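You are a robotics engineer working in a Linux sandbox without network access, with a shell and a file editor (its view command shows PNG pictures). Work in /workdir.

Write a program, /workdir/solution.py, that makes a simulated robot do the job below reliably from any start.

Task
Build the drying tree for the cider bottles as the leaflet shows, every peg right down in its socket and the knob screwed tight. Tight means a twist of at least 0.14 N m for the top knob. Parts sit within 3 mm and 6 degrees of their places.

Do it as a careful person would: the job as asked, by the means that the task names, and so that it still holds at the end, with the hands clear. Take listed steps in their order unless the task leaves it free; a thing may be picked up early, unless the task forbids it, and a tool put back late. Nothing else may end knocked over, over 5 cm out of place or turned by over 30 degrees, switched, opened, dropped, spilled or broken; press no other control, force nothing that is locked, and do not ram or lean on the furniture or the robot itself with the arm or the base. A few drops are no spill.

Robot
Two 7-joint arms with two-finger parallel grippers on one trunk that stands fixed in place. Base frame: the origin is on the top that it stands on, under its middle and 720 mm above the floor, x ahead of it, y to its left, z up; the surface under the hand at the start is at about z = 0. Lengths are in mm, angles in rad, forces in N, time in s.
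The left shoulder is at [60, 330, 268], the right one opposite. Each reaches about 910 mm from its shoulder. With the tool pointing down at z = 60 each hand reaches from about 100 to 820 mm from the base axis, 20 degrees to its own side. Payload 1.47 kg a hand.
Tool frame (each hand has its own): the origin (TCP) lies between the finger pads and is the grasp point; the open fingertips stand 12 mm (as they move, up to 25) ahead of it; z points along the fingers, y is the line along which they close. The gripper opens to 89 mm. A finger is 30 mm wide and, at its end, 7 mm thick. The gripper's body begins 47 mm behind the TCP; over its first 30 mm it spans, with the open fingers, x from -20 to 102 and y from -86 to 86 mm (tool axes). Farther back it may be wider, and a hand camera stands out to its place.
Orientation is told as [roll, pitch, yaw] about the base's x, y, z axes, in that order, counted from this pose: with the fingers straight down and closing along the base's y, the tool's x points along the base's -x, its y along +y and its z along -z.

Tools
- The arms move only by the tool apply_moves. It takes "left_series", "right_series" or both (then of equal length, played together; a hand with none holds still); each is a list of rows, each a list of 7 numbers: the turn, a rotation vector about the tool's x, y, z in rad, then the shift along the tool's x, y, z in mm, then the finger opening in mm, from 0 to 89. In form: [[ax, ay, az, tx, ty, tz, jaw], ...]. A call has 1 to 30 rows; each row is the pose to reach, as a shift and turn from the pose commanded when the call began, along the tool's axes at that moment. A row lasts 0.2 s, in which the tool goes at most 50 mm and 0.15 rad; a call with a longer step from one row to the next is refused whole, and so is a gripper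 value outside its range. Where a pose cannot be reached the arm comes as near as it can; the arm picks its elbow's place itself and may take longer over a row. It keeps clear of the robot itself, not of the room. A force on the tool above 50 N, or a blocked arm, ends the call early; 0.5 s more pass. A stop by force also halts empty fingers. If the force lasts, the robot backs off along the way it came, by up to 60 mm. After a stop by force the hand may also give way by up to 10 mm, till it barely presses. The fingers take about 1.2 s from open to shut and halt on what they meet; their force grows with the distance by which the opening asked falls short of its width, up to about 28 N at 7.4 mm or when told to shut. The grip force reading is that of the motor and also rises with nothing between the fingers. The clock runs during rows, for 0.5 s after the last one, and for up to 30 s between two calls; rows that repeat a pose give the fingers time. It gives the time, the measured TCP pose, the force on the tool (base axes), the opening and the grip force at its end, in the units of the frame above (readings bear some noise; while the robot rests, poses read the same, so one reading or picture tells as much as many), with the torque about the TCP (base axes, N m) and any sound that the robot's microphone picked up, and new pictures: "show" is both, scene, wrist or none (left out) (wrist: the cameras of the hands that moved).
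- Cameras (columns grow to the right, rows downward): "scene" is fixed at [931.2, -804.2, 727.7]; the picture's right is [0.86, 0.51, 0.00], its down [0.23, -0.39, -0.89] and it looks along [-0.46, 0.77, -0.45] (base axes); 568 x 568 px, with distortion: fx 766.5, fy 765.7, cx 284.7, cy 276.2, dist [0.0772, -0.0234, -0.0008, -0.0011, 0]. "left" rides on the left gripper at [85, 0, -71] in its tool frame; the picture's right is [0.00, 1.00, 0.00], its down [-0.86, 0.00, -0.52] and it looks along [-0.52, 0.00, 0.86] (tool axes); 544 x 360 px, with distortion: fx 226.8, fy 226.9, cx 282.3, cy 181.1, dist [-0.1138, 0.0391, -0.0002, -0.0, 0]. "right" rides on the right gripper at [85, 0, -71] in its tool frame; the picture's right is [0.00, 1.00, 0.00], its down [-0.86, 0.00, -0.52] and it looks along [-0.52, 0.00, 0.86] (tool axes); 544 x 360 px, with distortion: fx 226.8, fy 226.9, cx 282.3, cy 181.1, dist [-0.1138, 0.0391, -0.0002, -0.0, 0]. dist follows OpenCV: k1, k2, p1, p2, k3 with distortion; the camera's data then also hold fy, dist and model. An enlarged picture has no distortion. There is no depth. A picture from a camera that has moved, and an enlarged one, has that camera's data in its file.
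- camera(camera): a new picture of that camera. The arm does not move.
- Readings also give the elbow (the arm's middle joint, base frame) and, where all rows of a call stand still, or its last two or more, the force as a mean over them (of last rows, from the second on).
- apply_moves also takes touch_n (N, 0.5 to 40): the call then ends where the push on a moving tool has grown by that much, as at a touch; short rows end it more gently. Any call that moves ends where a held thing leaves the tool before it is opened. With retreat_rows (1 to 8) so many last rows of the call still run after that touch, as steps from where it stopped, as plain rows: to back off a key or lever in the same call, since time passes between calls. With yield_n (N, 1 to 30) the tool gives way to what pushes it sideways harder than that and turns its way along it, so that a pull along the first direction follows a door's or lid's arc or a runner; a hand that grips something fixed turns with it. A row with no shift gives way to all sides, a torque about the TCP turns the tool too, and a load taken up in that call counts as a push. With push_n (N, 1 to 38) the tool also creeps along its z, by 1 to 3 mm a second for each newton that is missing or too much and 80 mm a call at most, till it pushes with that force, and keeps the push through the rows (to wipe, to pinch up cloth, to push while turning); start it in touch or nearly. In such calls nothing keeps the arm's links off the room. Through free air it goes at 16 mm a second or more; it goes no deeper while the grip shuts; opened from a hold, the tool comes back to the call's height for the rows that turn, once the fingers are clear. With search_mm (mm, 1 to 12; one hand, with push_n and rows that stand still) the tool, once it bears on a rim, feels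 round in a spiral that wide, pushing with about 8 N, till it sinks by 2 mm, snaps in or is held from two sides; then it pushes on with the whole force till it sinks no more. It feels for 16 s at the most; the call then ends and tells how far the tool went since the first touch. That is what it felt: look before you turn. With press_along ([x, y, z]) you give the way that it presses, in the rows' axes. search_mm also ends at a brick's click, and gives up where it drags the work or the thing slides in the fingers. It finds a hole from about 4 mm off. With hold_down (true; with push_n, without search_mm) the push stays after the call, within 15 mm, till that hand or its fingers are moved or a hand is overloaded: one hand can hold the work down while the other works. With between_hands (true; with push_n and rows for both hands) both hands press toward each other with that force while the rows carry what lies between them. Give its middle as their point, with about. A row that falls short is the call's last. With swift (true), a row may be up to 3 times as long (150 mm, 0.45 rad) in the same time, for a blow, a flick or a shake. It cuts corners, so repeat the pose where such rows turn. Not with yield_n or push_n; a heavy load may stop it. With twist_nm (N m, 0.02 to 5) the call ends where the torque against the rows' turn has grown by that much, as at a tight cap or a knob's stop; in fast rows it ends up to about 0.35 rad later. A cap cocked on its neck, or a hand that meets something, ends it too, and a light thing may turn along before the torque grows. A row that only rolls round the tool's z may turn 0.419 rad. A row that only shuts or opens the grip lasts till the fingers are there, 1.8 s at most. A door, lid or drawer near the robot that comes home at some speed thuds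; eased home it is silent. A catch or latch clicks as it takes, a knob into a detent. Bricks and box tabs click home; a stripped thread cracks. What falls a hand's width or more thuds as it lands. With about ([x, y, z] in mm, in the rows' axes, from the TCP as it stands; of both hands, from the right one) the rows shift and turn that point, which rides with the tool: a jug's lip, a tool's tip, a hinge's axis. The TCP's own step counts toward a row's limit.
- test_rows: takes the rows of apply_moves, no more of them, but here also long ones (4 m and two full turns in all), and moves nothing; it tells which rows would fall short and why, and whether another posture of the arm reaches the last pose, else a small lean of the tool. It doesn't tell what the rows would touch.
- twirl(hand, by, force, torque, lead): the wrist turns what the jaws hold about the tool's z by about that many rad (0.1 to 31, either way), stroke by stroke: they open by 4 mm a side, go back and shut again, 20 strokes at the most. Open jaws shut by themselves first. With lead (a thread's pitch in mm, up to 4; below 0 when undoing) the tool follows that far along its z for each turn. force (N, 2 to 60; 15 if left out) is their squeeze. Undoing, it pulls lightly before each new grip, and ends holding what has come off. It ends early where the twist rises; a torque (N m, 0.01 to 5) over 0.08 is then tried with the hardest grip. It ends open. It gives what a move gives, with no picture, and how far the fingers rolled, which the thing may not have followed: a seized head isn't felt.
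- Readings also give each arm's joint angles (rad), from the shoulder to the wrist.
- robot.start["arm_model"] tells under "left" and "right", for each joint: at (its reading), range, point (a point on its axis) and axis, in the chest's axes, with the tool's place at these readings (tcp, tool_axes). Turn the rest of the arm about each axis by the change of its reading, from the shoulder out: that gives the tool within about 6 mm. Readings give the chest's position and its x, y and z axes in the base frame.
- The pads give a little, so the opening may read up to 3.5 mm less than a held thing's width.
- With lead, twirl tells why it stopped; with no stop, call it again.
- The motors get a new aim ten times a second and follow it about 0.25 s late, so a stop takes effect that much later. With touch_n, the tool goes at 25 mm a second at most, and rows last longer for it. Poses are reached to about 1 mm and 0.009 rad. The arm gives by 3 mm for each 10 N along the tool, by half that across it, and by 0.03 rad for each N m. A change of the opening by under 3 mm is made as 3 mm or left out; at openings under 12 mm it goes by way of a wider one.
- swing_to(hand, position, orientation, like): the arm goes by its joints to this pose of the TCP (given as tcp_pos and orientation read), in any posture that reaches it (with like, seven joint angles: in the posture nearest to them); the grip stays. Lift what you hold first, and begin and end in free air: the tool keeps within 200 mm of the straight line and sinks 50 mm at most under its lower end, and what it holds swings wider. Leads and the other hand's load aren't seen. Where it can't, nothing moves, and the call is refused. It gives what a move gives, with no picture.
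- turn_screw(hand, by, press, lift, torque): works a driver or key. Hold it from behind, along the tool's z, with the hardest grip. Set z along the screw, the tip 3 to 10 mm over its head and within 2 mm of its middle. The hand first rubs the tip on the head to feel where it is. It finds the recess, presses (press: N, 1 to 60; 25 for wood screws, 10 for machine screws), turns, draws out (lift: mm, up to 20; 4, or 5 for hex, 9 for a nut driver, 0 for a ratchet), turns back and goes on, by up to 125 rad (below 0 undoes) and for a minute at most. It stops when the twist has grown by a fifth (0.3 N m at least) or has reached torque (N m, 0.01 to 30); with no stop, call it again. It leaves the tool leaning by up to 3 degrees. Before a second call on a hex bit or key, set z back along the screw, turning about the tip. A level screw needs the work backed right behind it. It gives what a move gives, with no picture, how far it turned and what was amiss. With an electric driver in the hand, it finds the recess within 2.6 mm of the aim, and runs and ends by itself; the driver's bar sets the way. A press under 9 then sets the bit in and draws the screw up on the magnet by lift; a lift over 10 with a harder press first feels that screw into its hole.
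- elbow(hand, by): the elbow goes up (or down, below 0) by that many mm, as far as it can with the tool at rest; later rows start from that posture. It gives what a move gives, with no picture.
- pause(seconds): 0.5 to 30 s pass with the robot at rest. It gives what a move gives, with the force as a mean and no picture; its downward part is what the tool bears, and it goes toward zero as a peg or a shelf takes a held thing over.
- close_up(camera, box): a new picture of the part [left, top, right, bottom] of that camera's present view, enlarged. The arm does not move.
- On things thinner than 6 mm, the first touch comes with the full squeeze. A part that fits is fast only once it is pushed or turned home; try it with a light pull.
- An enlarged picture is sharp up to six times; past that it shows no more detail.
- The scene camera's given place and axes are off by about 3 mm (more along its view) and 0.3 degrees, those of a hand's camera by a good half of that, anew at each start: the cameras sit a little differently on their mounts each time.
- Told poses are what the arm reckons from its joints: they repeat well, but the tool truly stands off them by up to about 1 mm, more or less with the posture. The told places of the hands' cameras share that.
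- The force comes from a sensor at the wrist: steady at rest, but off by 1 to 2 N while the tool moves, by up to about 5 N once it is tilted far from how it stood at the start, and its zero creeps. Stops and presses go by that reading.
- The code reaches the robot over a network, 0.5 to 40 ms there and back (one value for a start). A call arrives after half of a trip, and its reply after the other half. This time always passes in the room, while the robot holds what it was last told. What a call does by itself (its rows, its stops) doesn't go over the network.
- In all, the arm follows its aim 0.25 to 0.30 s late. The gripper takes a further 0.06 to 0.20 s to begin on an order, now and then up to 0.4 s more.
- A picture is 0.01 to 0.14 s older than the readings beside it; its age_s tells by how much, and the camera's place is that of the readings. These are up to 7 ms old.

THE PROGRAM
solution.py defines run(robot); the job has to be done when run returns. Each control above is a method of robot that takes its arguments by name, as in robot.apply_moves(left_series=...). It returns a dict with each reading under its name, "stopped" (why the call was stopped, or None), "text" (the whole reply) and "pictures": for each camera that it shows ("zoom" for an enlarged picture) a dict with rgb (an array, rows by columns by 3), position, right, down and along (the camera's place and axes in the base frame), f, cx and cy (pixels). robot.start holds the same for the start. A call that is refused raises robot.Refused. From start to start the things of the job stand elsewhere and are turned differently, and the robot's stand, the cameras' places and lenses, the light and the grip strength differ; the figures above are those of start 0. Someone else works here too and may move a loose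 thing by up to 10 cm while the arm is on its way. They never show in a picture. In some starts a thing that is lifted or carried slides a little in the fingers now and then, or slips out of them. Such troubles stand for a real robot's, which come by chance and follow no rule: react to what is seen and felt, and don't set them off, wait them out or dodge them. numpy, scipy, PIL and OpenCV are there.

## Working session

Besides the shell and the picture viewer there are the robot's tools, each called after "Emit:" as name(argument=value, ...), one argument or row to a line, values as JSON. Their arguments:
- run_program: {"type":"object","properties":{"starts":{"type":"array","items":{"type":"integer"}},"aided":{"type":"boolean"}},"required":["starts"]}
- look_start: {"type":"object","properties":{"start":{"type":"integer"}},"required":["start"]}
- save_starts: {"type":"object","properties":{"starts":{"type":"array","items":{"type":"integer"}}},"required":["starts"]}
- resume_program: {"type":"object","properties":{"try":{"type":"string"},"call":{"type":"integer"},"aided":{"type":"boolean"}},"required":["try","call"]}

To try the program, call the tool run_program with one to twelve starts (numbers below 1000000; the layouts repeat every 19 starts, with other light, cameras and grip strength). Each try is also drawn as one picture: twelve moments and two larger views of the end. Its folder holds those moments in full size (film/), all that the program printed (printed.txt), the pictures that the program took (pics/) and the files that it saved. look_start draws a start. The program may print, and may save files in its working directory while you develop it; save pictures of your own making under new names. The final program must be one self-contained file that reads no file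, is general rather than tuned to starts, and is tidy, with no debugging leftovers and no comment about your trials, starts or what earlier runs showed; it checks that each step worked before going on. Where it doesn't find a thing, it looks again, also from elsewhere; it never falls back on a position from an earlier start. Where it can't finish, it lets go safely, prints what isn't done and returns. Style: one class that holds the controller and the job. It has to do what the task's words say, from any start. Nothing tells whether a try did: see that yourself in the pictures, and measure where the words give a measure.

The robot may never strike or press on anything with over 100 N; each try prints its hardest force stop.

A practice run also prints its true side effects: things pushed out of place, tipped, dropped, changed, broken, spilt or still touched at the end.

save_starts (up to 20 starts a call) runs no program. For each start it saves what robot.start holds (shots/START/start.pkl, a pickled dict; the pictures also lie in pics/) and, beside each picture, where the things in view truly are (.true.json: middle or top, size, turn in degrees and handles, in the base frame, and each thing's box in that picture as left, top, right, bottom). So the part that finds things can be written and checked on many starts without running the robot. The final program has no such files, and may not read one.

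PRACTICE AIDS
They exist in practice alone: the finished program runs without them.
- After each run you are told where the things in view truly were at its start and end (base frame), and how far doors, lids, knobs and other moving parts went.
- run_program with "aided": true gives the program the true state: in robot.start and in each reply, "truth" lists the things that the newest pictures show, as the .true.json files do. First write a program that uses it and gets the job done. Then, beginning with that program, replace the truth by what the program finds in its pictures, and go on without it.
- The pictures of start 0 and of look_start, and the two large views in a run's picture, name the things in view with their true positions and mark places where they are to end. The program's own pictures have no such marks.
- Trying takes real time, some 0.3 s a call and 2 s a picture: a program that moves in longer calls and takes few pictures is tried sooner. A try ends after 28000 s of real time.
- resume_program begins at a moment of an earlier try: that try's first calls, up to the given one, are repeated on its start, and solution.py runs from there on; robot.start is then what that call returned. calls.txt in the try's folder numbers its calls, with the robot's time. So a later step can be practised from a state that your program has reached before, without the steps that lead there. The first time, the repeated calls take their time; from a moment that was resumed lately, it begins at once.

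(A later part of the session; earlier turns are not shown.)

```bash
cd /workdir && sed -n 330,400p src/f_job.py && cat src/z_run.py && cat src/e_see.py
```

```text
        return wrap(yaw_of(self.where(tier)) - yaw_of(self.where("dish")) - SIXTH / 2 * (tier == "red"), SIXTH)

    def centre_tiers(self):
        """Turns the tiers to the middle of their play. The green one takes the red one along."""
        for _ in range(3):
            courses = [[ahead(rolled(self.where("green"), roll), TIER_H + up) @ frame(axes=DOWN) for up in (85, 1)]
                       for roll in ROLLS]
            hand = self.better_hand("green", courses, GRIPS["green"][2])
            self.approach(hand, courses, "green")
            if not (self.sight(hand, "red") and self.sight(hand, "green")):
                self.lose("green")
            red = self.twist_of("red")
            if max(abs(red), abs(self.twist_of("green"))) < 0.035:
                return
            self.reach_for(hand, "green", courses)
            self.set_jaw(hand, 0)
            middle = rolled(self.pose(hand), self.twist_of("green"))
            if abs(red) > 0.02:
                self.line(hand, rolled(middle, np.sign(red) * SPIGOT_PLAY))
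            self.line(hand, middle)
            self.release(hand, "green", "red", rolled(self.where("green"), -self.twist_of("green")))

    def back_out(self):
        """Takes the hand at work back to where it went in."""
        hand = self.at_work
        if self.way_out is not None:
            self.shunned.append(self.way_out)
            if not self.on(hand) and not self.jaw[hand]:
                self.set_jaw(hand, min(89.0, self.state[hand + "_grip_width"] + 24))
            self.line(hand, self.way_out, pace=15)

    def attempt(self, step, *arguments):
        """Does a step, trying afresh after a setback. Says whether it is done."""
        for tried in range(8):
            try:
                if tried:
                    self.back_out()
                self.find([self.at_work] if self.at_work else HANDS)
                step(*arguments)
                return True
            except (RuntimeError, self.robot.Refused) as setback:
                print("Setback:", setback)
        return False

    def clear_hands(self):
        """Sets down what may still be held and parks the hand at work."""
        for hand in HANDS:
            for name in self.on(hand):
                self.set_down(hand, name)
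        if self.at_work:
            self.make_way(self.at_work, [])

    def give_up(self):
        for step in (self.back_out, self.clear_hands):
            try:
                step()
            except (RuntimeError, self.robot.Refused) as setback:
                print("Setback:", setback)

    def build(self):
        steps = [("finding the parts", self.get_ready), ("the red tier", self.put_tier, "red"),
                 ("the red tier's pegs", self.put_pegs, "red"), ("the green tier", self.put_tier, "green"),
                 ("the knob", self.put_knob), ("the green tier's pegs", self.put_pegs, "green"),
                 ("centring the tiers", self.centre_tiers), ("parking the hands", self.clear_hands)]
        for i, (_, *step) in enumerate(steps):
            if not self.attempt(*step):
                self.give_up()
                print("Not done:", ", ".join(step[0] for step in steps[i:]))
                return
        print("The tree is built.")


def run(robot):
    BottleTree(robot).build()

    # ------------------------------------------------------------------ seeing

    def view(self, camera, picture):
        axes = Rotation.from_matrix([picture["right"], picture["down"], picture["along"]]).as_matrix().T
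        view = dict(camera=camera, f=np.array([picture["f"], picture.get("fy", picture["f"])]),
                    c=np.array([picture["cx"], picture["cy"]]), dist=picture.get("dist", (0, 0)),
                    image=cv2.GaussianBlur(picture["rgb"].astype(np.float32) / 255, (0, 0), 0.7))
        return seen_from(view, frame(picture["position"], axes) @ self.mount[camera])

    def wide(self, camera, name=None):
        view = self.view(camera, self.call("camera", camera=camera)["pictures"][camera])
        return dict(self.screened(view, name), table=table_colour(view))

    def zoom(self, hand, names, margin=15.0, form=None):
        """An enlarged picture of the parts, with a margin round them."""
        lens, tool = self.lens[hand]
        points = np.vstack([place(self.where(name), (form or shape_of(name))["edges"][:, 0]) for name in names])
        points = (points[:, None] + margin * np.vstack([np.eye(3), -np.eye(3)])).reshape(-1, 3)
        size = np.array(lens["image"].shape[1::-1])
        pixels = np.clip(project(lens, place(tool @ inverse(self.pose(hand)), points)), 0, size)
        half = np.maximum(np.ptp(pixels, axis=0) / 2, size / 10)
        middle = np.clip((pixels.min(0) + pixels.max(0)) / 2, half, size - half)
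        corners = np.clip([middle - half, middle + half], 0, size).astype(int)
        return self.view(hand, self.call("close_up", camera=hand, box=corners.ravel().tolist())["pictures"]["zoom"])

    def screened(self, view, name):
        """The view with the solids that may hide a part in it: the other parts, the fingers and the other arm."""
        solids = self.capsules("solids", [name])
        for hand in HANDS:
            if hand != view["camera"]:
                solids += [(p - 0.8 * r * Z, p + 0.8 * r * Z, r) for p, _, r in self.balls(hand)]
                continue
            half = self.state[hand + "_grip_width"] / 2
            tip = 25 - 13 * (half / 44.5) ** 2
            solids += placed(self.pose(hand), [rod for side in (-1, 1) for rod in (
                *(((x, side * (half + 5), tip - 40), (x, side * (half + 5), tip + 1), 6.5) for x in (-10, 0, 10)),
                *(((x, side * (half + 12), tip - 60), (x, side * (half + 10), tip - 6), 7) for x in (-9, 9)),
                ((0, side * (half + 22), tip - 32), (0, side * 45, -65), 19))])
        return dict(view, screens=solids)

    def standing(self, name):
        """A part's pose, set upright at the height of what it stands on."""
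        pose = self.where(name)
        height = {"dish": HUB_TOP, "red": HUB_TOP + TIER_H, "green": HUB_TOP + 2 * TIER_H}.get(self.parts[name][0], 0)
        return upright((*pose[:2, 3], height), yaw_of(pose))

    def measure(self, view, name, span=14.0, form=None):
        """Looks for a standing part within span of where it is thought to be and notes its pose."""
        form, pose, view = form or shape_of(name), self.standing(name), self.screened(view, name)
        step = max(1.5, span / 8)
        steps = np.arange(-span, span + 0.1, step)
        play = form["period"] / 2 if form["period"] <= SIXTH else span / 90
        heights = (0,) if view["camera"] in self.calibrated else np.linspace(-9, 9, 7)
        shifts = lattice(steps, steps, heights).reshape(-1, 3)
        found = best_pose(view, form, turned_copies(form, pose, step, play), step, shifts)
        sway = 0.003 if self.parts[name][0] == "table" else 0.008
        found, share = fit([view], form, found, found, (5, 5, 2, sway, sway, 0.1), step)
        if share < 0.5:
            return False
        self.note(name, rolled(found, wrap(yaw_of(found) - yaw_of(pose), form["period"] or np.pi)
                               + yaw_of(pose) - yaw_of(found)))
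        if self.parts[name][0] == "table":
            self.ground[name] = found
        return True

    def measure_lean(self, view, peg):
        """Notes how a peg leans in its rack."""
        pose = self.where(self.parts[peg][0]) @ frame(RACK_HOLES[PEGS.index(peg) % 6])
        found = fit_peg(self.screened(view, peg), pose)
        self.note(peg, pose if found is None else found)

    def measure_load(self, view, hand):
        """Notes how the held part sits in the fingers: it may have slid down or turned between the pads."""
        name, = self.on(hand)
        form, pose, view = shape_of(name), self.where(name), self.screened(view, name)
        anchor = self.pose(hand) @ frame(axes=turn(-Y * grip_tilt(inverse(self.parts[name][1]))))
        slides = -np.arange(0, 38, 2)[:, None] * pose[:3, 2]
        slid = best_pose(view, form, turned_copies(form, pose, 2.0, form["period"] / 2), 2.0, slides)
        pose, share = fit([view], form, pose, anchor, (0.5, 0.5, 2, 0.004, 0.008, 0.02), 1.5)
        slid, its_share = fit([view], form, slid, anchor, (0.5, 0.5, 2, 0.004, 0.008, 0.1), 1.5)
        if its_share > share + (0.1 if name in PEGS else 0.03):  # a peg's outline changes little as it slides
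            self.note(name, slid)
        elif share > 0.45:
            self.note(name, pose)

    def sits(self, hand, peg):
        """Looks whether a peg is in its socket."""
        view = self.zoom(hand, [peg, self.parts[peg][0]], 8)
        self.measure(view, self.parts[peg][0], 4.5)
        return fit_peg(self.screened(view, peg), self.where(peg)) is not None

    def spot(self, hand):
        """Looks for the missing parts in all that a hand's camera sees."""
        view = self.wide(hand)
        for name in list(self.missing):
            if any(self.confirm(hand, name, pose) for pose in self.candidates(view, name)):
                self.missing.remove(name)

    def candidates(self, view, name):
        """The best places at which a view suggests a missing part is, leaving out the robot and the other racks."""
        taken = [self.where(other) for other in self.on("table")
                 if other not in self.missing and (kind_of(other) == kind_of(name) or not self.upset)]
        robot = [solid for solid in view["screens"] if solid[0][2] > 150] + MAST
        return [pose for pose in likely_places(view, kind_of(name))
                if all(distance(pose, other) > 60 for other in taken)
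                and (name not in self.ground or distance(pose, self.where(name)) < 500)
                and not hidden(place(pose, [Z * 25]), view["eye"], robot)[0]][:3]

    def confirm(self, hand, name, pose):
        """Takes a closer look for a missing part at about this pose. Says whether it is there."""
        last = self.where(name)
        turned = wrap(yaw_of(pose) - yaw_of(last), np.pi) if kind_of(name) == "rack" else 0.0
        self.note(name, upright(pose[:3, 3], yaw_of(last) + turned))
        found = self.circle(name) if self.upset and name in FALLEN else self.measure(
            self.zoom(hand, [name], 25), name, 24)
        if not found:
            self.note(name, last)
        return found

    def circle(self, name):
        """Looks from all sides for a part that may lie anyhow about where it is noted. Says whether it is there."""
        near, middle = self.where(name)[:3, 3], SHAPES[name]["body"].mean(0)
        if any(other == name and np.linalg.norm(near - point) < 80 for other, point in self.circled):
            return False
        self.circled.append((name, near))
        hand, wides, views = None, [], []
        try:
            while len(wides) < 3:
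                hand = self.hover(near, LOOKOUT, hand, wides)
                self.set_jaw(hand, 89)
                wides.append(self.wide(hand, name))
            near = densest_point(wides, name, near)
            if near is None:
                return False
            self.note(name, frame(near - middle))
            while len(views) < 3:
                self.hover(near, LOOKOUT, hand, views)
                views.append(dict(self.screened(self.zoom(hand, [name], 40), name), table=wides[0]["table"]))
        except RuntimeError:
            return False
        pose, share = fit_fallen(views, name, near, self.dice)
        if share < 0.57:
            return False
        self.note(name, pose)
        self.fallen.discard(name)
        base, seat = SEATS[name]
        if name != "knob" and distance(pose, self.where(base) @ seat) < 4:
            self.note(name, pose, base)
        elif not (tilt_of(pose) < 0.2 and pose[2, 3] < 4 and self.measure(views[-1], name, 8)):
            self.fallen.add(name)
            self.ground["fallen " + name] = pose @ frame(middle)
        return True

    def hover(self, point, height, hand=None, views=()):
        """Brings a hand's camera over a point, or to its side where that is out of reach or has given a view.

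        Returns which hand that is.
        """
        hand = hand or ("left" if point[1] > 0 else "right")
        offsets = [(back, side, roll) for back, side in VANTAGES for roll in ROLLS]
        courses = [[frame((*point[:2], height), turn(Z * roll) @ DOWN) @ frame((back, side, 0))]
                   for back, side, roll in offsets]
        lens, tool = self.lens[hand]
        eyes = np.array([place(pose @ inverse(tool), lens["eye"]) for pose, in courses])
        repeats = sum(np.maximum(0, 220 - np.linalg.norm(eyes - view["eye"], axis=1)) for view in views)
        aside = np.array([np.hypot(back + 50, side) for back, side, _ in offsets])
        self.approach(hand, courses, extra=aside / 60 + repeats / 15)
        return hand

    def find(self, hands=HANDS):
        """Looks for the missing parts: where they fell, from where the hands are, by the scene camera and all over."""
        self.circled = []
        for name in self.fallen.intersection(self.missing):
            if self.confirm(hands[0], name, self.where(name)):
                self.missing.remove(name)
        for hand in hands:
            if self.missing:
                self.spot(hand)
        if not self.missing:
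            return
        scene = self.wide("scene")
        hints = [self.where(name) for name in self.missing if name in self.ground]
        hints += [pose for name in self.missing for pose in self.candidates(scene, name)[:1]]
        for point in [hint[:3, 3] for hint in hints] + SURVEY:
            try:
                self.spot(self.hover(point, LOOKOUT))
            except RuntimeError:
                continue
            if not self.missing:
                return
        self.upset = True
        raise RuntimeError("not found: " + ", ".join(self.missing))

    def sight(self, hand, name):
        """Measures a part, or the rack that it stands in, from where the hand is. Says whether it was there."""
        holder = self.parts[name][0]
        if kind_of(holder) != "rack":
            return self.measure(self.zoom(hand, [name]), name)
        view = self.zoom(hand, [name, holder], 8)
        if not self.measure(view, holder):
            return False
        self.measure_lean(view, name)
        return True

    def inspect(self, hand, name):
        """Measures a part from above, searching for it if it has been moved."""
        for _ in range(3):
            lowest = self.lowest(name)
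            if lowest in self.missing:
                self.find([hand])
            height = max([place(self.where(other), Z * 130)[2] for other in self.parts if self.lowest(other) == lowest])
            self.hover(self.where(name)[:3, 3], height + (150 if self.on(hand) else 100), hand)
            if self.sight(hand, name) and (name != "dish" or self.read_hub(hand)):
                return
            self.missing.append(lowest)
        raise RuntimeError(f"can't make out the {name}")

    def read_hub(self, hand):
        """Measures how the dish's spigot is turned."""
        dish = self.where("dish")
        if not self.measure(self.zoom(hand, ["dish"], 8, SHAPES["hub"]), "dish", 4.5, SHAPES["hub"]):
            return False
        self.note("dish", rolled(dish, yaw_of(self.where("dish")) - yaw_of(dish)))
        return True

    def find_leaflet(self):
        """Looks for the leaflet with the scene camera; the arms' shoulders have to keep clear of it."""
        pose = None if self.leaflet else fit_leaflet(self.wide("scene"), self.bench())
        if pose is not None:
            self.leaflet = placed(pose, SHAPES["leaflet"]["hull"])
            self.parks = {hand: self.parking(hand) for hand in HANDS}

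    def round_dish(self, hand):
        """Goes to the first of some poses over the dish, at several heights and rolls, and returns them."""
        stops, dish = ((240, 0), (240, 2.1), (135, 3.2), (135, 1.6), (135, 0)), self.where("dish")[:3, 3]
        outward, offsets = unit((dish - self.arms[hand]["point"][0]) * (1, 1, 0)), (0, 40, 80, -60)
        courses = [[frame(dish + offset * outward + up * Z, turn(Z * (roll + by)) @ DOWN) for up, by in stops]
                   for offset in offsets for roll in ROLLS]
        return courses[self.approach(hand, courses, extra=np.repeat(np.abs(offsets), len(ROLLS)) / 15)]

    def calibrate(self, hand):
        """Finds the error of a hand camera's told pose from several views of the dish."""
        views, sightings = [], []
        for pose in self.round_dish(hand):
            self.move(hand, pose)
            view = self.zoom(hand, ["dish"], 12)
            if not self.measure(view, "dish", 17):
                self.lose("dish")
            views.append(self.screened(view, "dish"))
            sightings.append(self.where("dish"))
        mount, dish, share = fit_mount(views, SHAPES["dish"], sightings)
        if share < 0.5:
            raise RuntimeError(f"the {hand} camera's views of the dish disagree")
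        self.note("dish", dish)
        self.mount[hand] = mount
        self.calibrated.add(hand)
```

```bash
cd /workdir && cat src/c_kin.py src/d_move.py
```

```text
    # ------------------------------------------------------------------ arm model

    def read_arm(self, hand):
        """Joint axes and a hull of balls for one arm, in the base frame at its first readings."""
        model = self.robot.start["arm_model"][hand]
        chest = frame(self.state["chest position"], np.array(self.state["chest axes"]).T)
        point, axis = place(chest, model["point"]), unit(np.array(model["axis"]) @ chest[:3, :3].T)
        tool = chest @ frame(model["tcp"], Rotation.from_matrix(np.transpose(model["tool_axes"])).as_matrix())
        shoulder, elbow, wrist, side = point[0], point[3], point[5], np.sign(axis[0, 2])
        bend, bulge = wrist + axis[4] * ((elbow - wrist) @ axis[4]), shoulder + 60 * side * axis[1]
        chains = [(0, shoulder * (1, 1, 0), shoulder, 50, 6),
                  (2, bulge, bulge + 0.3 * (point[2] - shoulder), 52, 2),
                  (3, (shoulder + point[2]) / 2, point[2], 54, 3),
                  (3, elbow - 55 * axis[3], elbow + 55 * axis[3], 52, 3),
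                  (4, bend, (bend + 3 * wrist) / 4, 50, 5),
                  (5, wrist - 30 * axis[5], wrist + 30 * axis[5], 50, 2)]
        balls = [(link, p, r) for link, a, b, r, n in chains for p in np.linspace(a, b, n)]
        return dict(at=np.array(model["at"]), limits=np.array(model["range"]), point=point, axis=axis,
                    tool=tool, side=side, link=np.array([b[0] for b in balls]),
                    centre=np.array([b[1] for b in balls]), radius=np.array([b[2] for b in balls], float))

    def links(self, hand, joints):
        """For n postures: how each link has moved from the model's posture, n x 8 x 4 x 4."""
        arm = self.arms[hand]
        angles = np.atleast_2d(joints) - arm["at"]
        moved = np.tile(np.eye(4), (len(angles), 8, 1, 1))
        for i in range(7):
            step = np.tile(np.eye(4), (len(angles), 1, 1))
            step[:, :3, :3] = turn(angles[:, i, None] * arm["axis"][i])
            step[:, :3, 3] = arm["point"][i] - step[:, :3, :3] @ arm["point"][i]
            moved[:, i + 1] = moved[:, i] @ step
        return moved

    def tool_at(self, hand, joints):
        return self.links(hand, joints)[:, 7] @ self.arms[hand]["tool"]

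    def solve(self, hand, poses, joints, rounds=25):
        """Postures near the given ones that reach the poses, and which of them do."""
        arm, joints = self.arms[hand], np.array(joints, float)
        for _ in range(rounds):
            moved = self.links(hand, joints)
            tool = moved[:, 7] @ arm["tool"]
            spin = Rotation.from_matrix(poses[:, :3, :3] @ tool[:, :3, :3].transpose(0, 2, 1)).as_rotvec()
            miss = np.hstack([(poses[:, :3, 3] - tool[:, :3, 3]) / 300, spin])
            axis = np.einsum("nkij,kj->nki", moved[:, :7, :3, :3], arm["axis"])
            point = np.einsum("nkij,kj->nki", moved[:, :7, :3, :3], arm["point"]) + moved[:, :7, :3, 3]
            jacobian = np.concatenate([np.cross(axis, tool[:, None, :3, 3] - point) / 300, axis], 2)
            inner = jacobian.transpose(0, 2, 1) @ jacobian + 2e-3 * np.eye(6)
            step = (jacobian @ np.linalg.solve(inner, miss[..., None]))[..., 0]
            joints += step / np.maximum(1, np.abs(step).max(1, keepdims=True) / 0.5)
            joints[:, :6] = np.clip(joints[:, :6], *arm["limits"][:6].T)
        return joints, np.linalg.norm(miss, axis=1) < 3e-3

    def hull(self, hand, joints, loaded=True):
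        """Centres (n x m x 3) and radii of the balls round the arm, the hand, its fingers and its load."""
        arm, jaw, moved = self.arms[hand], self.jaw[hand], self.links(hand, joints)
        load = [capsule for name in self.on(hand) if loaded
                for capsule in placed(self.parts[name][1], shape_of(name)["hull"])]
        if self.on(hand):
            jaw = self.state[hand + "_grip_width"]
        carried = np.array(HAND_BALLS + [ball for side in (-1, 1) for ball in (
            (0, side * (46 + 0.3 * jaw), -35 - 0.3 * jaw, 15), (0, side * (16 + jaw / 2), -22, 18),
            (-8, side * (6 + jaw / 2), 14 - jaw / 8, 12), (8, side * (6 + jaw / 2), 14 - jaw / 8, 12))] + [
            (*p, r + 2) for a, b, r in load for p in np.linspace(a, b, int(np.linalg.norm(b - a) / 22) + 2)], float)
        moved = moved[:, np.r_[arm["link"], np.full(len(carried), 7)]]
        centre = np.vstack([arm["centre"], place(arm["tool"], carried[:, :3])])
        return (np.einsum("nkij,kj->nki", moved[..., :3, :3], centre) + moved[..., :3, 3],
                np.r_[arm["radius"], carried[:, 3]])

    def balls(self, hand, joints=None):
        """The hull of an arm as capsules."""
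        centres, radii = self.hull(hand, self.joints(hand) if joints is None else joints)
        return [(p, p, r) for centre in centres for p, r in zip(centre, radii)]

    def parking(self, hand):
        """Postures of an arm that is parked high on its own side, with its shoulder turned in several ways."""
        arm, swivels = self.arms[hand], np.array([0, -1, 1, -2, 2, 2.6, -2.6])
        bearing = -arm["side"] * np.pi / 4
        pose = frame(arm["point"][0] * (1, 1, 0) + turn(Z * bearing) @ (340, 0, 420), turn(Z * (bearing + np.pi)) @ DOWN)
        joints = np.tile([0, -0.3, 0, 1.9, 0, 1.6, 0], (len(swivels), 1))
        joints[:, 0], joints[:, 2] = arm["side"] * bearing + swivels, -swivels
        joints, reached = self.solve(hand, np.tile(pose, (len(swivels), 1, 1)), joints)
        centre, radius = self.hull(hand, joints, False)
        room = (gap_to_capsules(centre, MAST + self.leaflet) - radius)[:, COLUMN:].min(1)
        return joints[reached & (room >= min(20, room.max()))]

    def clearance(self, hand, joints, working=None, alone=False):
        """Least room round the arm in each posture.

        The part it is working on doesn't count, and the fingers then need less room. Alone, the other
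        arm is taken to be parked in the way that suits best.
        """
        centre, radius = self.hull(hand, joints, not working)
        other = HANDS[hand == "left"]

        def room_from(capsules, first):
            return (gap_to_capsules(centre[:, first:], capsules) - radius[first:]).min(1)

        arms = [self.balls(other, park)[:FOREARM] for park in self.parks[other]] if alone else [self.balls(other)]
        apart = np.max([room_from(arm, COLUMN) for arm in arms], 0) - SELF_MARGIN
        folded = np.linalg.norm(centre[:, HAND:, None] - centre[:, None, :ELBOW], axis=3) - radius[:ELBOW]
        folded = (folded.min(2) - radius[HAND:]).min(1) - SELF_MARGIN
        above = self.room_over_table(centre) - radius
        room = gap_to_capsules(centre[:, ELBOW:], self.capsules("hull", [working, *self.on(hand)])) - radius[ELBOW:]
        room = np.minimum(room, above[:, ELBOW:])
        if working:
            room[:, HAND + len(HAND_BALLS) - ELBOW:] *= 3
        return np.min([apart, folded, room.min(1), 3 * (above[:, UPPER_ARM:ELBOW].min(1) + 10),
                       room_from(MAST + self.leaflet, COLUMN)], 0)

    def room_over_table(self, points):
        """Room above the table. Away from the parts, where the leaflet may lean, it counts as filled."""
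        height, aside = points[..., 2], gap_to_capsules(points * (1, 1, 0), self.clear_ground())
        return np.minimum(height, np.maximum(height - 280, 0.5 * height - 0.87 * aside + 25))

    def strain(self, hand, joints):
        """Cost of postures: near a limit, with a straight wrist or elbow, or with the elbow swung out."""
        arm = self.arms[hand]
        spare = np.minimum(joints - arm["limits"][:, 0], arm["limits"][:, 1] - joints)
        cost = (np.maximum(0, 0.6 - spare) ** 2).sum(1) * 12 + NO_WAY * (spare.min(1) < 0.1)
        cost += 12 * np.maximum(0, 0.6 - joints[:, 5]) ** 2 + 12 * np.maximum(0, 0.8 - joints[:, 3]) ** 2
        return cost + 0.4 * joints[:, 2] ** 2 + 0.3 * joints[:, 4] ** 2 + 0.05 * joints[:, 6] ** 2

    def postures(self, hand, courses, working=None, alone=False):
        """For each course (a few poses passed in turn): its best postures and their cost."""
        arm, courses = self.arms[hand], np.array(courses)
        swivels = (-0.9, -0.4, 0, 0.4, 0.9)
        poses = np.repeat(courses, len(swivels), 0)
        wrist = poses[:, 0, :3, 3] - 240 * poses[:, 0, :3, 2] - arm["point"][0]
        bearing, swivel = np.arctan2(wrist[:, 1], wrist[:, 0]), np.tile(swivels, len(courses))
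        joints = np.tile([0, 0, 0, 1.7, 0, 1.3, 0], (len(poses), 1))
        joints[:, 0], joints[:, 2] = arm["side"] * (bearing + swivel), -arm["side"] * swivel
        joints[:, 6] = wrap(arm["side"] * (bearing - np.arctan2(poses[:, 0, 1, 0], poses[:, 0, 0, 0])))
        cost, passed = np.zeros(len(poses)), []
        for i in range(poses.shape[1]):
            joints, reached = self.solve(hand, poses[:, i], joints, 10 if i else 20)
            if i == 0:
                joints[:, 6] = wrap(joints[:, 6])
            room = self.clearance(hand, joints, working if i else None, alone)
            cramped = (np.maximum(0, 45 - room) / 20) ** 2 + (np.clip(18 - room, 0, 18) / 4) ** 2
            cost = np.maximum(cost, self.strain(hand, joints) + cramped + NO_WAY * (~reached | (room < 4)))
            passed.append(joints)
        for pose in self.shunned:
            cost += 30 * (np.linalg.norm((poses[:, 0] - pose) * (1, 1, 1, 0.005), axis=(1, 2)) < 0.25)
        best = np.arange(len(courses)) * len(swivels) + cost.reshape(-1, len(swivels)).argmin(1)
        return np.stack(passed, 1)[best], cost[best]

    # ------------------------------------------------------------------ moving

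    def call(self, control, **arguments):
        reply = getattr(self.robot, control)(**arguments)
        self.state.update(reply)
        return reply

    def pose(self, hand):
        axes = Rotation.from_euler("xyz", self.state[hand + "_orientation"]).as_matrix() @ DOWN
        return frame(self.state[hand + "_tcp_pos"], axes)

    def joints(self, hand):
        return np.array(self.state[hand + "_joint angles"])

    def line(self, hand, goal, pace=30.0, settle=1, **options):
        """Goes straight to the goal at pace mm a row. Returns why it stopped early, or None."""
        step = inverse(self.pose(hand)) @ goal
        shift, spin = step[:3, 3], Rotation.from_matrix(step[:3, :3]).as_rotvec()
        count = int(np.clip(np.ceil(max(np.linalg.norm(shift) / pace, np.linalg.norm(spin) / 0.12)), 1, 30 - settle))
        shares = [*np.arange(1, count + 1) / count] + [1.0] * settle
        rows = [[*(share * spin).tolist(), *(share * shift).tolist(), float(self.jaw[hand])] for share in shares]
        stopped = self.call("apply_moves", **{hand + "_series": rows}, **options)["stopped"]
        self.check_load(hand)
        return stopped

    def move(self, hand, goal, **options):
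        """A straight move that has to get there. An arm that had given under a load takes a second go."""
        stopped = self.line(hand, goal, **options)
        if not stopped and distance(self.pose(hand), goal) > 2.5:
            stopped = self.line(hand, goal, **options)
        if stopped or distance(self.pose(hand), goal) > 8:
            raise RuntimeError(f"the {hand} hand did not get through ({stopped or 'out of reach'})")

    def set_jaw(self, hand, opening):
        """Opens or shuts the fingers and returns their opening."""
        self.jaw[hand] = opening
        self.call("apply_moves", **{hand + "_series": [[0.0] * 6 + [float(opening)]] * 2})
        return self.state[hand + "_grip_width"]

    def route(self, hand, goal):
        """Postures to pass on a short, low way to the goal posture with room all along it, or None."""
        start, limits = self.joints(hand), self.arms[hand]["limits"]
        ends = self.clearance(hand, np.array([start, goal]))
        shares = np.linspace(0, 1, 13)[:, None]

        def flaws(routes):
            legs = routes[:, :-1, None] * (1 - shares) + routes[:, 1:, None] * shares
            ways = legs.reshape(len(routes), -1, 7)
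            room = self.clearance(hand, ways.reshape(-1, 7)).reshape(ways.shape[:2])
            gone = np.cumsum(np.linalg.norm(np.diff(ways, axis=1, prepend=ways[:, :1]), axis=2), 1)
            wanted = np.minimum(35, np.minimum(ends[0] - 4 + 25 * gone, ends[1] - 4 + 25 * (gone[:, -1:] - gone)))
            return np.maximum(0, wanted - room).max(1) + 0.5 * gone[:, -1], (wanted - room).max(1)

        def raised(joints, heights):
            tools = np.array([shifted(self.tool_at(hand, joints)[0], up * Z) for up in heights])
            return [joints, *self.solve(hand, tools, np.tile(joints, (len(tools), 1)), 8)[0]]

        vias = product(raised(start, (40, 80, 120, 160, 200, 250)), raised(goal, (50, 120)))
        routes, best_cost = np.array([[start, *pair, goal] for pair in vias]), np.inf
        for _ in range(10):
            cost, lack = flaws(routes)
            if cost.min() < best_cost:
                best, best_cost, best_lack = routes[cost.argmin()], cost.min(), lack[cost.argmin()]
            if best_lack <= 0:
                break
            routes = np.repeat(best[None], 24, 0)
            spread = self.dice.uniform(0.1, 1, (24, 1, 1)) * (0.4, 0.4, 0.2, 0.4, 0.3, 0.4, 0.5)
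            routes[:, 1:3] += spread * (self.dice.normal(size=(24, 1, 7)) + 0.6 * self.dice.normal(size=(24, 2, 7)))
            routes[:, 1:3] = np.clip(routes[:, 1:3], limits[:, 0] + 0.15, limits[:, 1] - 0.15)
        return [via for via in best[1:3] if (via != start).any() and (via != goal).any()] if best_lack < 12 else None

    def swing(self, hand, goal, joints, splits=3):
        """Goes by the joints to a posture; a way that the robot finds too curved is taken in halves."""
        angles = Rotation.from_matrix(goal[:3, :3] @ DOWN).as_euler("xyz")
        try:
            stopped = self.call("swing_to", hand=hand, position=goal[:3, 3].tolist(), orientation=angles.tolist(),
                                like=joints.tolist())["stopped"]
        except self.robot.Refused as refusal:
            if not splits:
                raise RuntimeError(f"the {hand} arm can't swing there ({refusal})") from refusal
            half = (self.joints(hand) + joints) / 2
            self.swing(hand, self.tool_at(hand, half)[0], half, splits - 1)
            self.swing(hand, goal, joints, splits - 1)
        else:
            self.check_load(hand)
            if stopped:
                raise RuntimeError(f"the {hand} arm was stopped ({stopped})")

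    def travel(self, hand, courses, joints, cost):
        """Takes the hand through free air to the start of the cheapest course it finds a way to."""
        cost = cost + 0.1 * np.linalg.norm(joints[:, 0] - self.joints(hand), axis=1)
        for i in np.argsort(cost)[:4]:
            route = self.route(hand, joints[i, 0]) if cost[i] < NO_WAY else None
            if route is not None:
                for via in route:
                    self.swing(hand, self.tool_at(hand, via)[0], via)
                self.swing(hand, courses[i][0], joints[i, 0])
                return i
        raise RuntimeError(f"the {hand} arm finds no free way")

    def make_way(self, hand, others):
        """Parks an arm, with its shoulder turned clear of the other arm's balls."""
        parks = self.parks[hand]
        centre, radius = self.hull(hand, np.vstack([parks, self.joints(hand)]))
        room = np.minimum((gap_to_capsules(centre, others) - radius)[:, COLUMN:].min(1), 55)
        if self.at_work == hand or room[-1] < room.max() - 5:
            cost = 2 * abs(parks[:, 2]) - room[:-1] + 2 * NO_WAY * (self.clearance(hand, parks) < 20)
            self.travel(hand, self.tool_at(hand, parks)[:, None], parks[:, None], cost)

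    def approach(self, hand, courses, working=None, extra=0.0):
        """Takes the hand to the start of the best of the courses and returns which that is."""
        joints, cost = self.postures(hand, courses, working, alone=True)
        if cost.min() < NO_WAY:
            self.way_out = None
            self.make_way(HANDS[hand == "left"], self.balls(hand, joints[(cost + extra).argmin()]))
            self.at_work = hand
            joints, cost = self.postures(hand, courses, working)
        chosen = self.travel(hand, courses, joints, cost + extra)
        self.way_out = courses[chosen][0]
        return chosen
```

```bash
cd /workdir && sed -n 190,250p src/b_shapes.py; cat dev/dbg.py; cat dev/dropy.py; cat dev/sk.sh dev/build.sh
```

```text
        scores[:, np.linalg.norm(GROUND - GROUND[i, j], axis=2) < 40 + form["size"]] = 0


def edge_maps(view, slack):
    """For eight directions: how strong an edge lies within slack pixels of each pixel."""
    tone = np.sqrt(view["image"] + 0.01)
    dx, dy = cv2.Sobel(tone, -1, 1, 0) / 8, cv2.Sobel(tone, -1, 0, 1) / 8
    xx, xy, yy = (dx * dx).sum(2), (dx * dy).sum(2), (dy * dy).sum(2)
    across = [np.sqrt(np.maximum(xx * c * c + 2 * xy * c * s + yy * s * s, 0)).astype(np.float32)
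              for c, s in ring(1, 0, 16)[:8, 0, :2]]
    near = cv2.getStructuringElement(cv2.MORPH_ELLIPSE, (2 * int(slack) + 1,) * 2)
    edges = [np.maximum(across[k] - 1.5 * across[k - 4], 0) for k in range(8)]
    return np.array([cv2.GaussianBlur(cv2.dilate(e / (e + 0.012), near), (0, 0), 0.5 + slack / 2) for e in edges])


def best_pose(view, form, poses, step, shifts=np.zeros((1, 3))):
    """Of the poses, each with all the shifts, the one whose outline lies on the strongest edges."""
    maps = edge_maps(view, 0.5 * step * pixels_per_mm(view, poses[0]))
    best, best_score = poses[0], 0.0
    for pose in poses:
        points, directions = outline(view, form, pose)
        pixels, normals = pixel_normals(view, points, directions)
        bins = np.round(np.arctan2(normals[:, 1], normals[:, 0]) * 8 / np.pi).astype(int) % 8
        pixels = project(view, points + shifts[:, None])
        column, row = np.moveaxis(np.round(np.clip(pixels, 0, np.array(maps.shape[:0:-1]) - 1)).astype(int), 2, 0)
        scores = (maps[bins, row, column] * in_picture(view, pixels)).sum(1) / (len(points) + 10)
        if scores.max() > best_score:
            best, best_score = shifted(pose, shifts[scores.argmax()]), scores.max()
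    return best


def turned_copies(form, pose, step, play):
    """The pose rolled by up to play either way, in turns that move the shape's rim by about a step."""
    count = 2 * int(np.ceil(play * form["size"] / step / 1.5)) + 1
    return [rolled(pose, angle) for angle in np.linspace(-play, play, count)]


def pixels_per_mm(view, pose):
    return view["f"][0] / np.linalg.norm(place(pose, Z * 40) - view["eye"])


def edge_offsets(view, pixels, normals, reach):
    """How far along its normal each pixel is from the nearest clear edge, or NaN."""
    offsets = np.arange(-reach - 1, reach + 1.1, 0.5)
    across = pixels[:, None] + normals[:, None] * offsets[:, None]
    profile = sum(sample(view["image"], across + aside * normals[:, None, ::-1] * (1, -1), cv2.BORDER_REPLICATE)
                  for aside in (-1.5, 0, 1.5)) / 3
    slope = np.linalg.norm(profile[:, 2:] - profile[:, :-2], axis=2)
    before, here, after = slope[:, :-2], slope[:, 1:-1], slope[:, 2:]
    clear = (here >= before) & (here > after) & (here > 0.024 * np.sqrt(profile[:, 2:-2].mean(2) + 0.01))
    worth = clear * np.sqrt(here) * np.exp(-(offsets[2:-2] / reach) ** 2)
    peak = offsets[2:-2] + 0.25 * (before - after) / np.minimum(before - 2 * here + after, -1e-9)
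    return np.where(worth.max(1) > 0, peak[np.arange(len(pixels)), worth.argmax(1)], np.nan)


def edge_equations(view, form, pose, anchors, reach):
    """Compares an outline with the picture's edges.

    Returns how far each point is from an edge, its weight, and how it moves for a shift and a turn
    about the axes of each anchor.
    """


import pickle, time, os
LOG = open('log.txt', 'w')
np.set_printoptions(suppress=True, precision=2, linewidth=220)
def log(*a): print(*a, file=LOG, flush=True)
TRUE = {'dish': 'drip dish', 'red': 'red tier', 'green': 'green tier', 'knob': 'top knob', 'peg': 'bottle peg'}
KEYS = ('jaw', 'parks', 'leaflet', 'calibrated', 'mount', 'missing', 'parts', 'ground', 'at_work', 'proud', 'way_out', 'shunned', 'upset', 'fallen', 'circled')
class Halt(Exception): pass
class D(BottleTree):
    n = 0; views = 0; keep = True; halt_on_slip = False
    def __init__(s, robot, state=None):
        if 'left' not in robot.start['pictures'] or 'right' not in robot.start['pictures']:
            robot.start['pictures'] = {h: robot.camera(camera=h)['pictures'][h] for h in HANDS}
        BottleTree.__init__(s, robot)
        if state: s.calibrated = set(HANDS); s.__dict__.update(pickle.load(open('/workdir/runs/' + state, 'rb')))
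    def dump(s): pickle.dump({k: getattr(s, k) for k in KEYS if hasattr(s, k)}, open(f'state{s.n:03d}.pkl', 'wb'))
    def call(s, control, **a):
        s.n += 1
        try: r = BottleTree.call(s, control, **a)
        except s.robot.Refused as e: log(s.n, 'REFUSED', control, str(e)[:300]); s.n -= 0; raise
        h = a.get('hand') or ('left' if 'left_series' in a else 'right')
        if control not in ('camera', 'close_up'):
            extra = [l.replace('the force on the tool changed by as much as was asked', 'TOUCH').split('; the commanded pose')[0] for l in r['text'].split('\n') if l and not l.startswith(('left', 'right', 'chest', 't:'))]
            log(f'  {s.n}', r['t'], control[:5], h[0], {k: v for k, v in a.items() if 'series' not in k and k not in ('hand', 'like', 'orientation', 'position', 'press_along', 'lead', 'force', 'torque')} or '',
                r[h + '_tcp_pos'], r[h + '_orientation'], 'F', r[h + '_contact_force'], 'w', r[h + '_grip_width'], r[h + '_grasp_force'], str(extra)[:400] if extra else '',
                *((s.joints(h), r['stopped']) if control == 'twirl' else (s.joints(h),) if control == 'swing_to' or extra else ()))
        return r
    def truth(s): return [(t['name'], t['centre'], t['yaw'], t['tilt']) for t in s.state.get('truth') or []]
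    def err(s, name):
        k = kind_of(name); T = [t for t in s.state.get('truth') or [] if t['name'] == TRUE.get(k)]
        if not T: return ''
        mid = {'dish': 35, 'red': 67.5, 'green': 62.5, 'knob': 18, 'peg': 60}[k]; p = s.where(name); c = place(p, Z * mid)
        t = min(T, key=lambda t: np.linalg.norm(c - t['centre']))
        y = '' if k == 'peg' else '%.1f' % np.degrees(wrap(yaw_of(p) - np.radians(t['yaw'] + 30 * (k == 'dish')), SIXTH / (1 + (k == 'knob'))))
        return f"err {c - t['centre']} yaw {y} tilt {np.degrees(tilt_of(p)):.1f}/{t['tilt']}"
    def save(s, view, name, form=None):
        if not s.keep: return
        s.views += 1
        im = (view['image'] * 255).astype(np.uint8); im = cv2.resize(im, None, fx=2, fy=2, interpolation=cv2.INTER_CUBIC)
        pts = outline(s.screened(view, name), form or shape_of(name), s.where(name))[0]
        for u in project(view, pts): cv2.circle(im, tuple(int(x) for x in np.round((u + .5) * 2 - .5)), 1, (255, 255, 0), -1)
        cv2.imwrite(f'v{s.n:03d}_{name.replace(" ", "")}.jpg', im[..., ::-1], [cv2.IMWRITE_JPEG_QUALITY, 80])
    def case(s, view, name, kind):
        v = dict(view, image=cv2.imencode('.png', np.round(view['image'] * 255).astype(np.uint8))[1])
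        pickle.dump(dict(view=v, name=name, state={k: x for k, x in s.state.items() if k not in ('pictures', 'text', 'arm_model')}, **{k: getattr(s, k) for k in KEYS if hasattr(s, k)}, arms=s.arms), open(f'case{s.n:03d}_{kind}.pkl', 'wb'))
    def measure(s, view, name, span=14.0, form=None):
        old = s.where(name); ok = BottleTree.measure(s, view, name, span, form); p = s.where(name)
        if not ok: s.case(view, name, 'miss')
        log(f'  {s.n} measure', name, ok, 'share %.2f' % SHARES[-1], p[:3, 3], 'yaw %.1f' % np.degrees(yaw_of(p)), 'moved', p[:3, 3] - old[:3, 3], s.err(name)); s.save(view, name, form); return ok
    def measure_lean(s, view, peg):
        r = BottleTree.measure_lean(s, view, peg); log(f'  {s.n} lean', peg, 'share %.2f' % SHARES[-1], s.err(peg)); s.save(view, peg); return r
    def measure_load(s, view, hand):
        name = s.on(hand)[0]; s.case(view, name, 'load'); old = s.parts[name][1]; BottleTree.measure_load(s, view, hand); ok = ''; d = s.parts[name][1] @ inverse(old)
        log(f'  {s.n} load', name, ok, 'shares', np.array(SHARES[-2:]), 'slid', d[:3, 3], np.degrees(Rotation.from_matrix(d[:3, :3]).as_rotvec()), s.err(name)); s.save(view, name); return ok
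    def sits(s, hand, peg):
        r = BottleTree.sits(s, hand, peg); log(f'  {s.n} sits', r, 'share %.2f' % SHARES[-1], s.err(peg))
        if not r: s.case(s.last_zoom, peg, 'out')
        return r
    def zoom(s, *a, **k): s.last_zoom = BottleTree.zoom(s, *a, **k); return s.last_zoom
    def travel(s, hand, courses, joints, cost):
        i = BottleTree.travel(s, hand, courses, joints, cost); log('  travel', hand, 'cost %.1f' % cost[i], 'posture off', abs(s.joints(hand) - joints[i, 0]).max().round(2)); return i
    def check_load(s, hand):
        held = s.on(hand); parts = dict(s.parts)
        try: BottleTree.check_load(s, hand)
        except RuntimeError as e:
            log(s.n, 'SLIP', e, s.state['text'][-300:]); after, s.parts = s.parts, parts; s.dump(); s.parts = after
            if s.halt_on_slip:
                s.call('pause', seconds=2)
                for c in ('scene', *HANDS): s.call('camera', camera=c); log('  truth', c, s.truth())
                raise Halt(f'{e} at call {s.n - 4}')
            raise
SHARES = []
_fit = fit
def fit(*a):
    r = _fit(*a); SHARES.append(r[1]); return r
_fl = fit_leaflet
def fit_leaflet(view, bench):
    p = _fl(view, bench); log('  leaflet share %.2f' % max(SHARES[-15:]), None if p is None else (p[:3, 3], np.degrees(yaw_of(p)))); return p
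_dp = densest_point
def densest_point(views, kind, near):
    p = _dp(views, kind, near); log('  densest', kind, near, p); return p
_ff = fit_fallen; NF = [0]
def fit_fallen(views, kind, near, dice):
    p, share = _ff(views, kind, near, dice); NF[0] += 1; log('  fit_fallen', NF[0], kind, near, 'share %.2f' % share, p[:3, 3], 'tilt %.0f' % np.degrees(tilt_of(p))); ims = []
    for v in views:
        im = (v['image'] * 255).astype(np.uint8)
        for u in project(v, outline(v, SHAPES[kind], p)[0]): cv2.circle(im, tuple(int(x) for x in np.round(u)), 1, (255, 255, 0), -1)
        ims.append(cv2.resize(im, (544, 360)))
    cv2.imwrite(f'fall{NF[0]:02d}_{kind}.jpg', np.hstack(ims)[..., ::-1])
    pickle.dump(dict(views=[dict(v, image=cv2.imencode('.png', np.round(v['image'] * 255).astype(np.uint8))[1]) for v in views], kind=kind, near=near, pose=p, share=share), open(f'fall{NF[0]:02d}_{kind}.pkl', 'wb'))
    return p, share
def _wrap(name):
    f = getattr(BottleTree, name)
    def g(s, *a, **k):
        if name == 'find' and not s.missing: return
        log(f'{s.n} t={s.state["t"]} {name}', *[x for x in a if not isinstance(x, np.ndarray) and not isinstance(x, list)])
        if name in ('put_tier', 'put_peg', 'put_knob', 'centre_tiers', 'press_home', 'pick_up', 'find', 'set_down'): s.dump()
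        try: r = f(s, *a, **k)
        except RuntimeError as e: log(f'{s.n} FAIL in {name}:', e); raise
        if name == 'calibrate': log('mount', s.mount[a[0]][:3, 3], 1e3 * Rotation.from_matrix(s.mount[a[0]][:3, :3]).as_rotvec())
        if name == 'circle': log('  circle', r, s.where(a[0])[:3, 3], s.err(a[0]), s.fallen)
        if name == 'push_down': log('  short %.1f' % r)
        if name == 'centre_tiers': log('  twists', np.degrees([s.twist_of('red'), s.twist_of('green')]), s.truth()[:3])
        return r
    setattr(D, name, g)
for _n in 'circle pick_up take find calibrate inspect put_tier put_peg put_knob fetch bring push_down release set_down press_home tighten centre_tiers back_out'.split(): _wrap(_n)
class S(D):
    keep = False; pegs = False; todo = ('red', 'green', 'knob')
    def let_fall(s, hand, name, when):
        if s.plan.get(name) != when: return
        del s.plan[name]; log('DROP', name, when, s.where(name)[:3, 3]); s.drops.append(f'{name}@{when}')
        BottleTree.set_jaw(s, hand, 89); BottleTree.set_jaw(s, hand, 0); s.check_load(hand)
    def bring(s, hand, name, base, seats):
        s.let_fall(hand, name, 'lift')
        if s.plan.get(name) == 'way':
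            top, goal = s.where(name)[:3, 3], poised(name, s.where(base) @ seats[0])[:3, 3]; at = top + s.rng.uniform(0.2, 0.7) * (goal - top) + 20 * Z
            try: s.approach(hand, [[upright(at, r) @ inverse(s.parts[name][1])] for r in ROLLS], name)
            except RuntimeError: pass
            s.way_out = None; s.let_fall(hand, name, 'way')
        return D.bring(s, hand, name, base, seats)
    def measure_load(s, view, hand):
        s.let_fall(hand, s.on(hand)[0], 'poised'); return D.measure_load(s, view, hand)
    def put_pegs(s, tier):
        if s.pegs and tier == 'red': D.put_pegs(s, tier)
    def free_sockets(s, tier): return D.free_sockets(s, tier)
    def centre_tiers(s): pass
    def tighten(s, hand): raise Halt('knob on the stud')
def run(robot):
    j = S(robot); j.drops = []; j.rng = np.random.default_rng(int(robot.start['pictures']['scene']['rgb'].sum()))
    j.plan = {n: j.rng.choice(['lift', 'way', 'way', 'poised']) for n in j.todo}; t0 = time.process_time()
    try: j.build()
    except Halt as e: print('HALT', e)
    print(j.drops, 'calls', j.n, 't', j.state['t'], 'cpu %.0f' % (time.process_time() - t0))
#!/bin/bash
# skeleton of a log: sk.sh RUN [from] [to]
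grep -v -E '^  [0-9]+ [0-9.]+ (apply|swing)|^  travel' /workdir/runs/$1/log.txt | cut -c1-${4:-190} | sed -n "${2:-1},${3:-400}p"
#!/bin/bash
# build.sh [dbg]  -> solution.py
cd /workdir
if [ -n "$1" ]; then cat src/{a_head,b_shapes,c_class,c_kin,d_move,e_see,f_job}.py dev/dbg.py dev/$1.py > solution.py
else cat src/{a_head,b_shapes,c_class,c_kin,d_move,e_see,f_job,z_run}.py > solution.py; fi
python -m py_compile solution.py && wc -l solution.py
```

```bash
cd /workdir && ls runs | tail -5; ls runs/033* | head -20; ls -d runs/033*/*/ | head
```

```text
033_start155
033_start156
033_start157
033_start158
033_start165
runs/033_start152:
calls.txt
case020_miss.pkl
case096_load.pkl
case206_load.pkl
case257_load.pkl
fall01_red.jpg
fall01_red.pkl
fall02_green.jpg
fall02_green.pkl
fall03_green.jpg
fall03_green.pkl
fall04_green.jpg
fall04_green.pkl
fall05_knob.jpg
fall05_knob.pkl
film
film.png
log.txt
pics
runs/033_start152/film/
runs/033_start152/pics/
runs/033_start153/film/
runs/033_start153/pics/
runs/033_start154/film/
runs/033_start154/pics/
runs/033_start155/film/
runs/033_start155/pics/
runs/033_start156/film/
runs/033_start156/pics/
```

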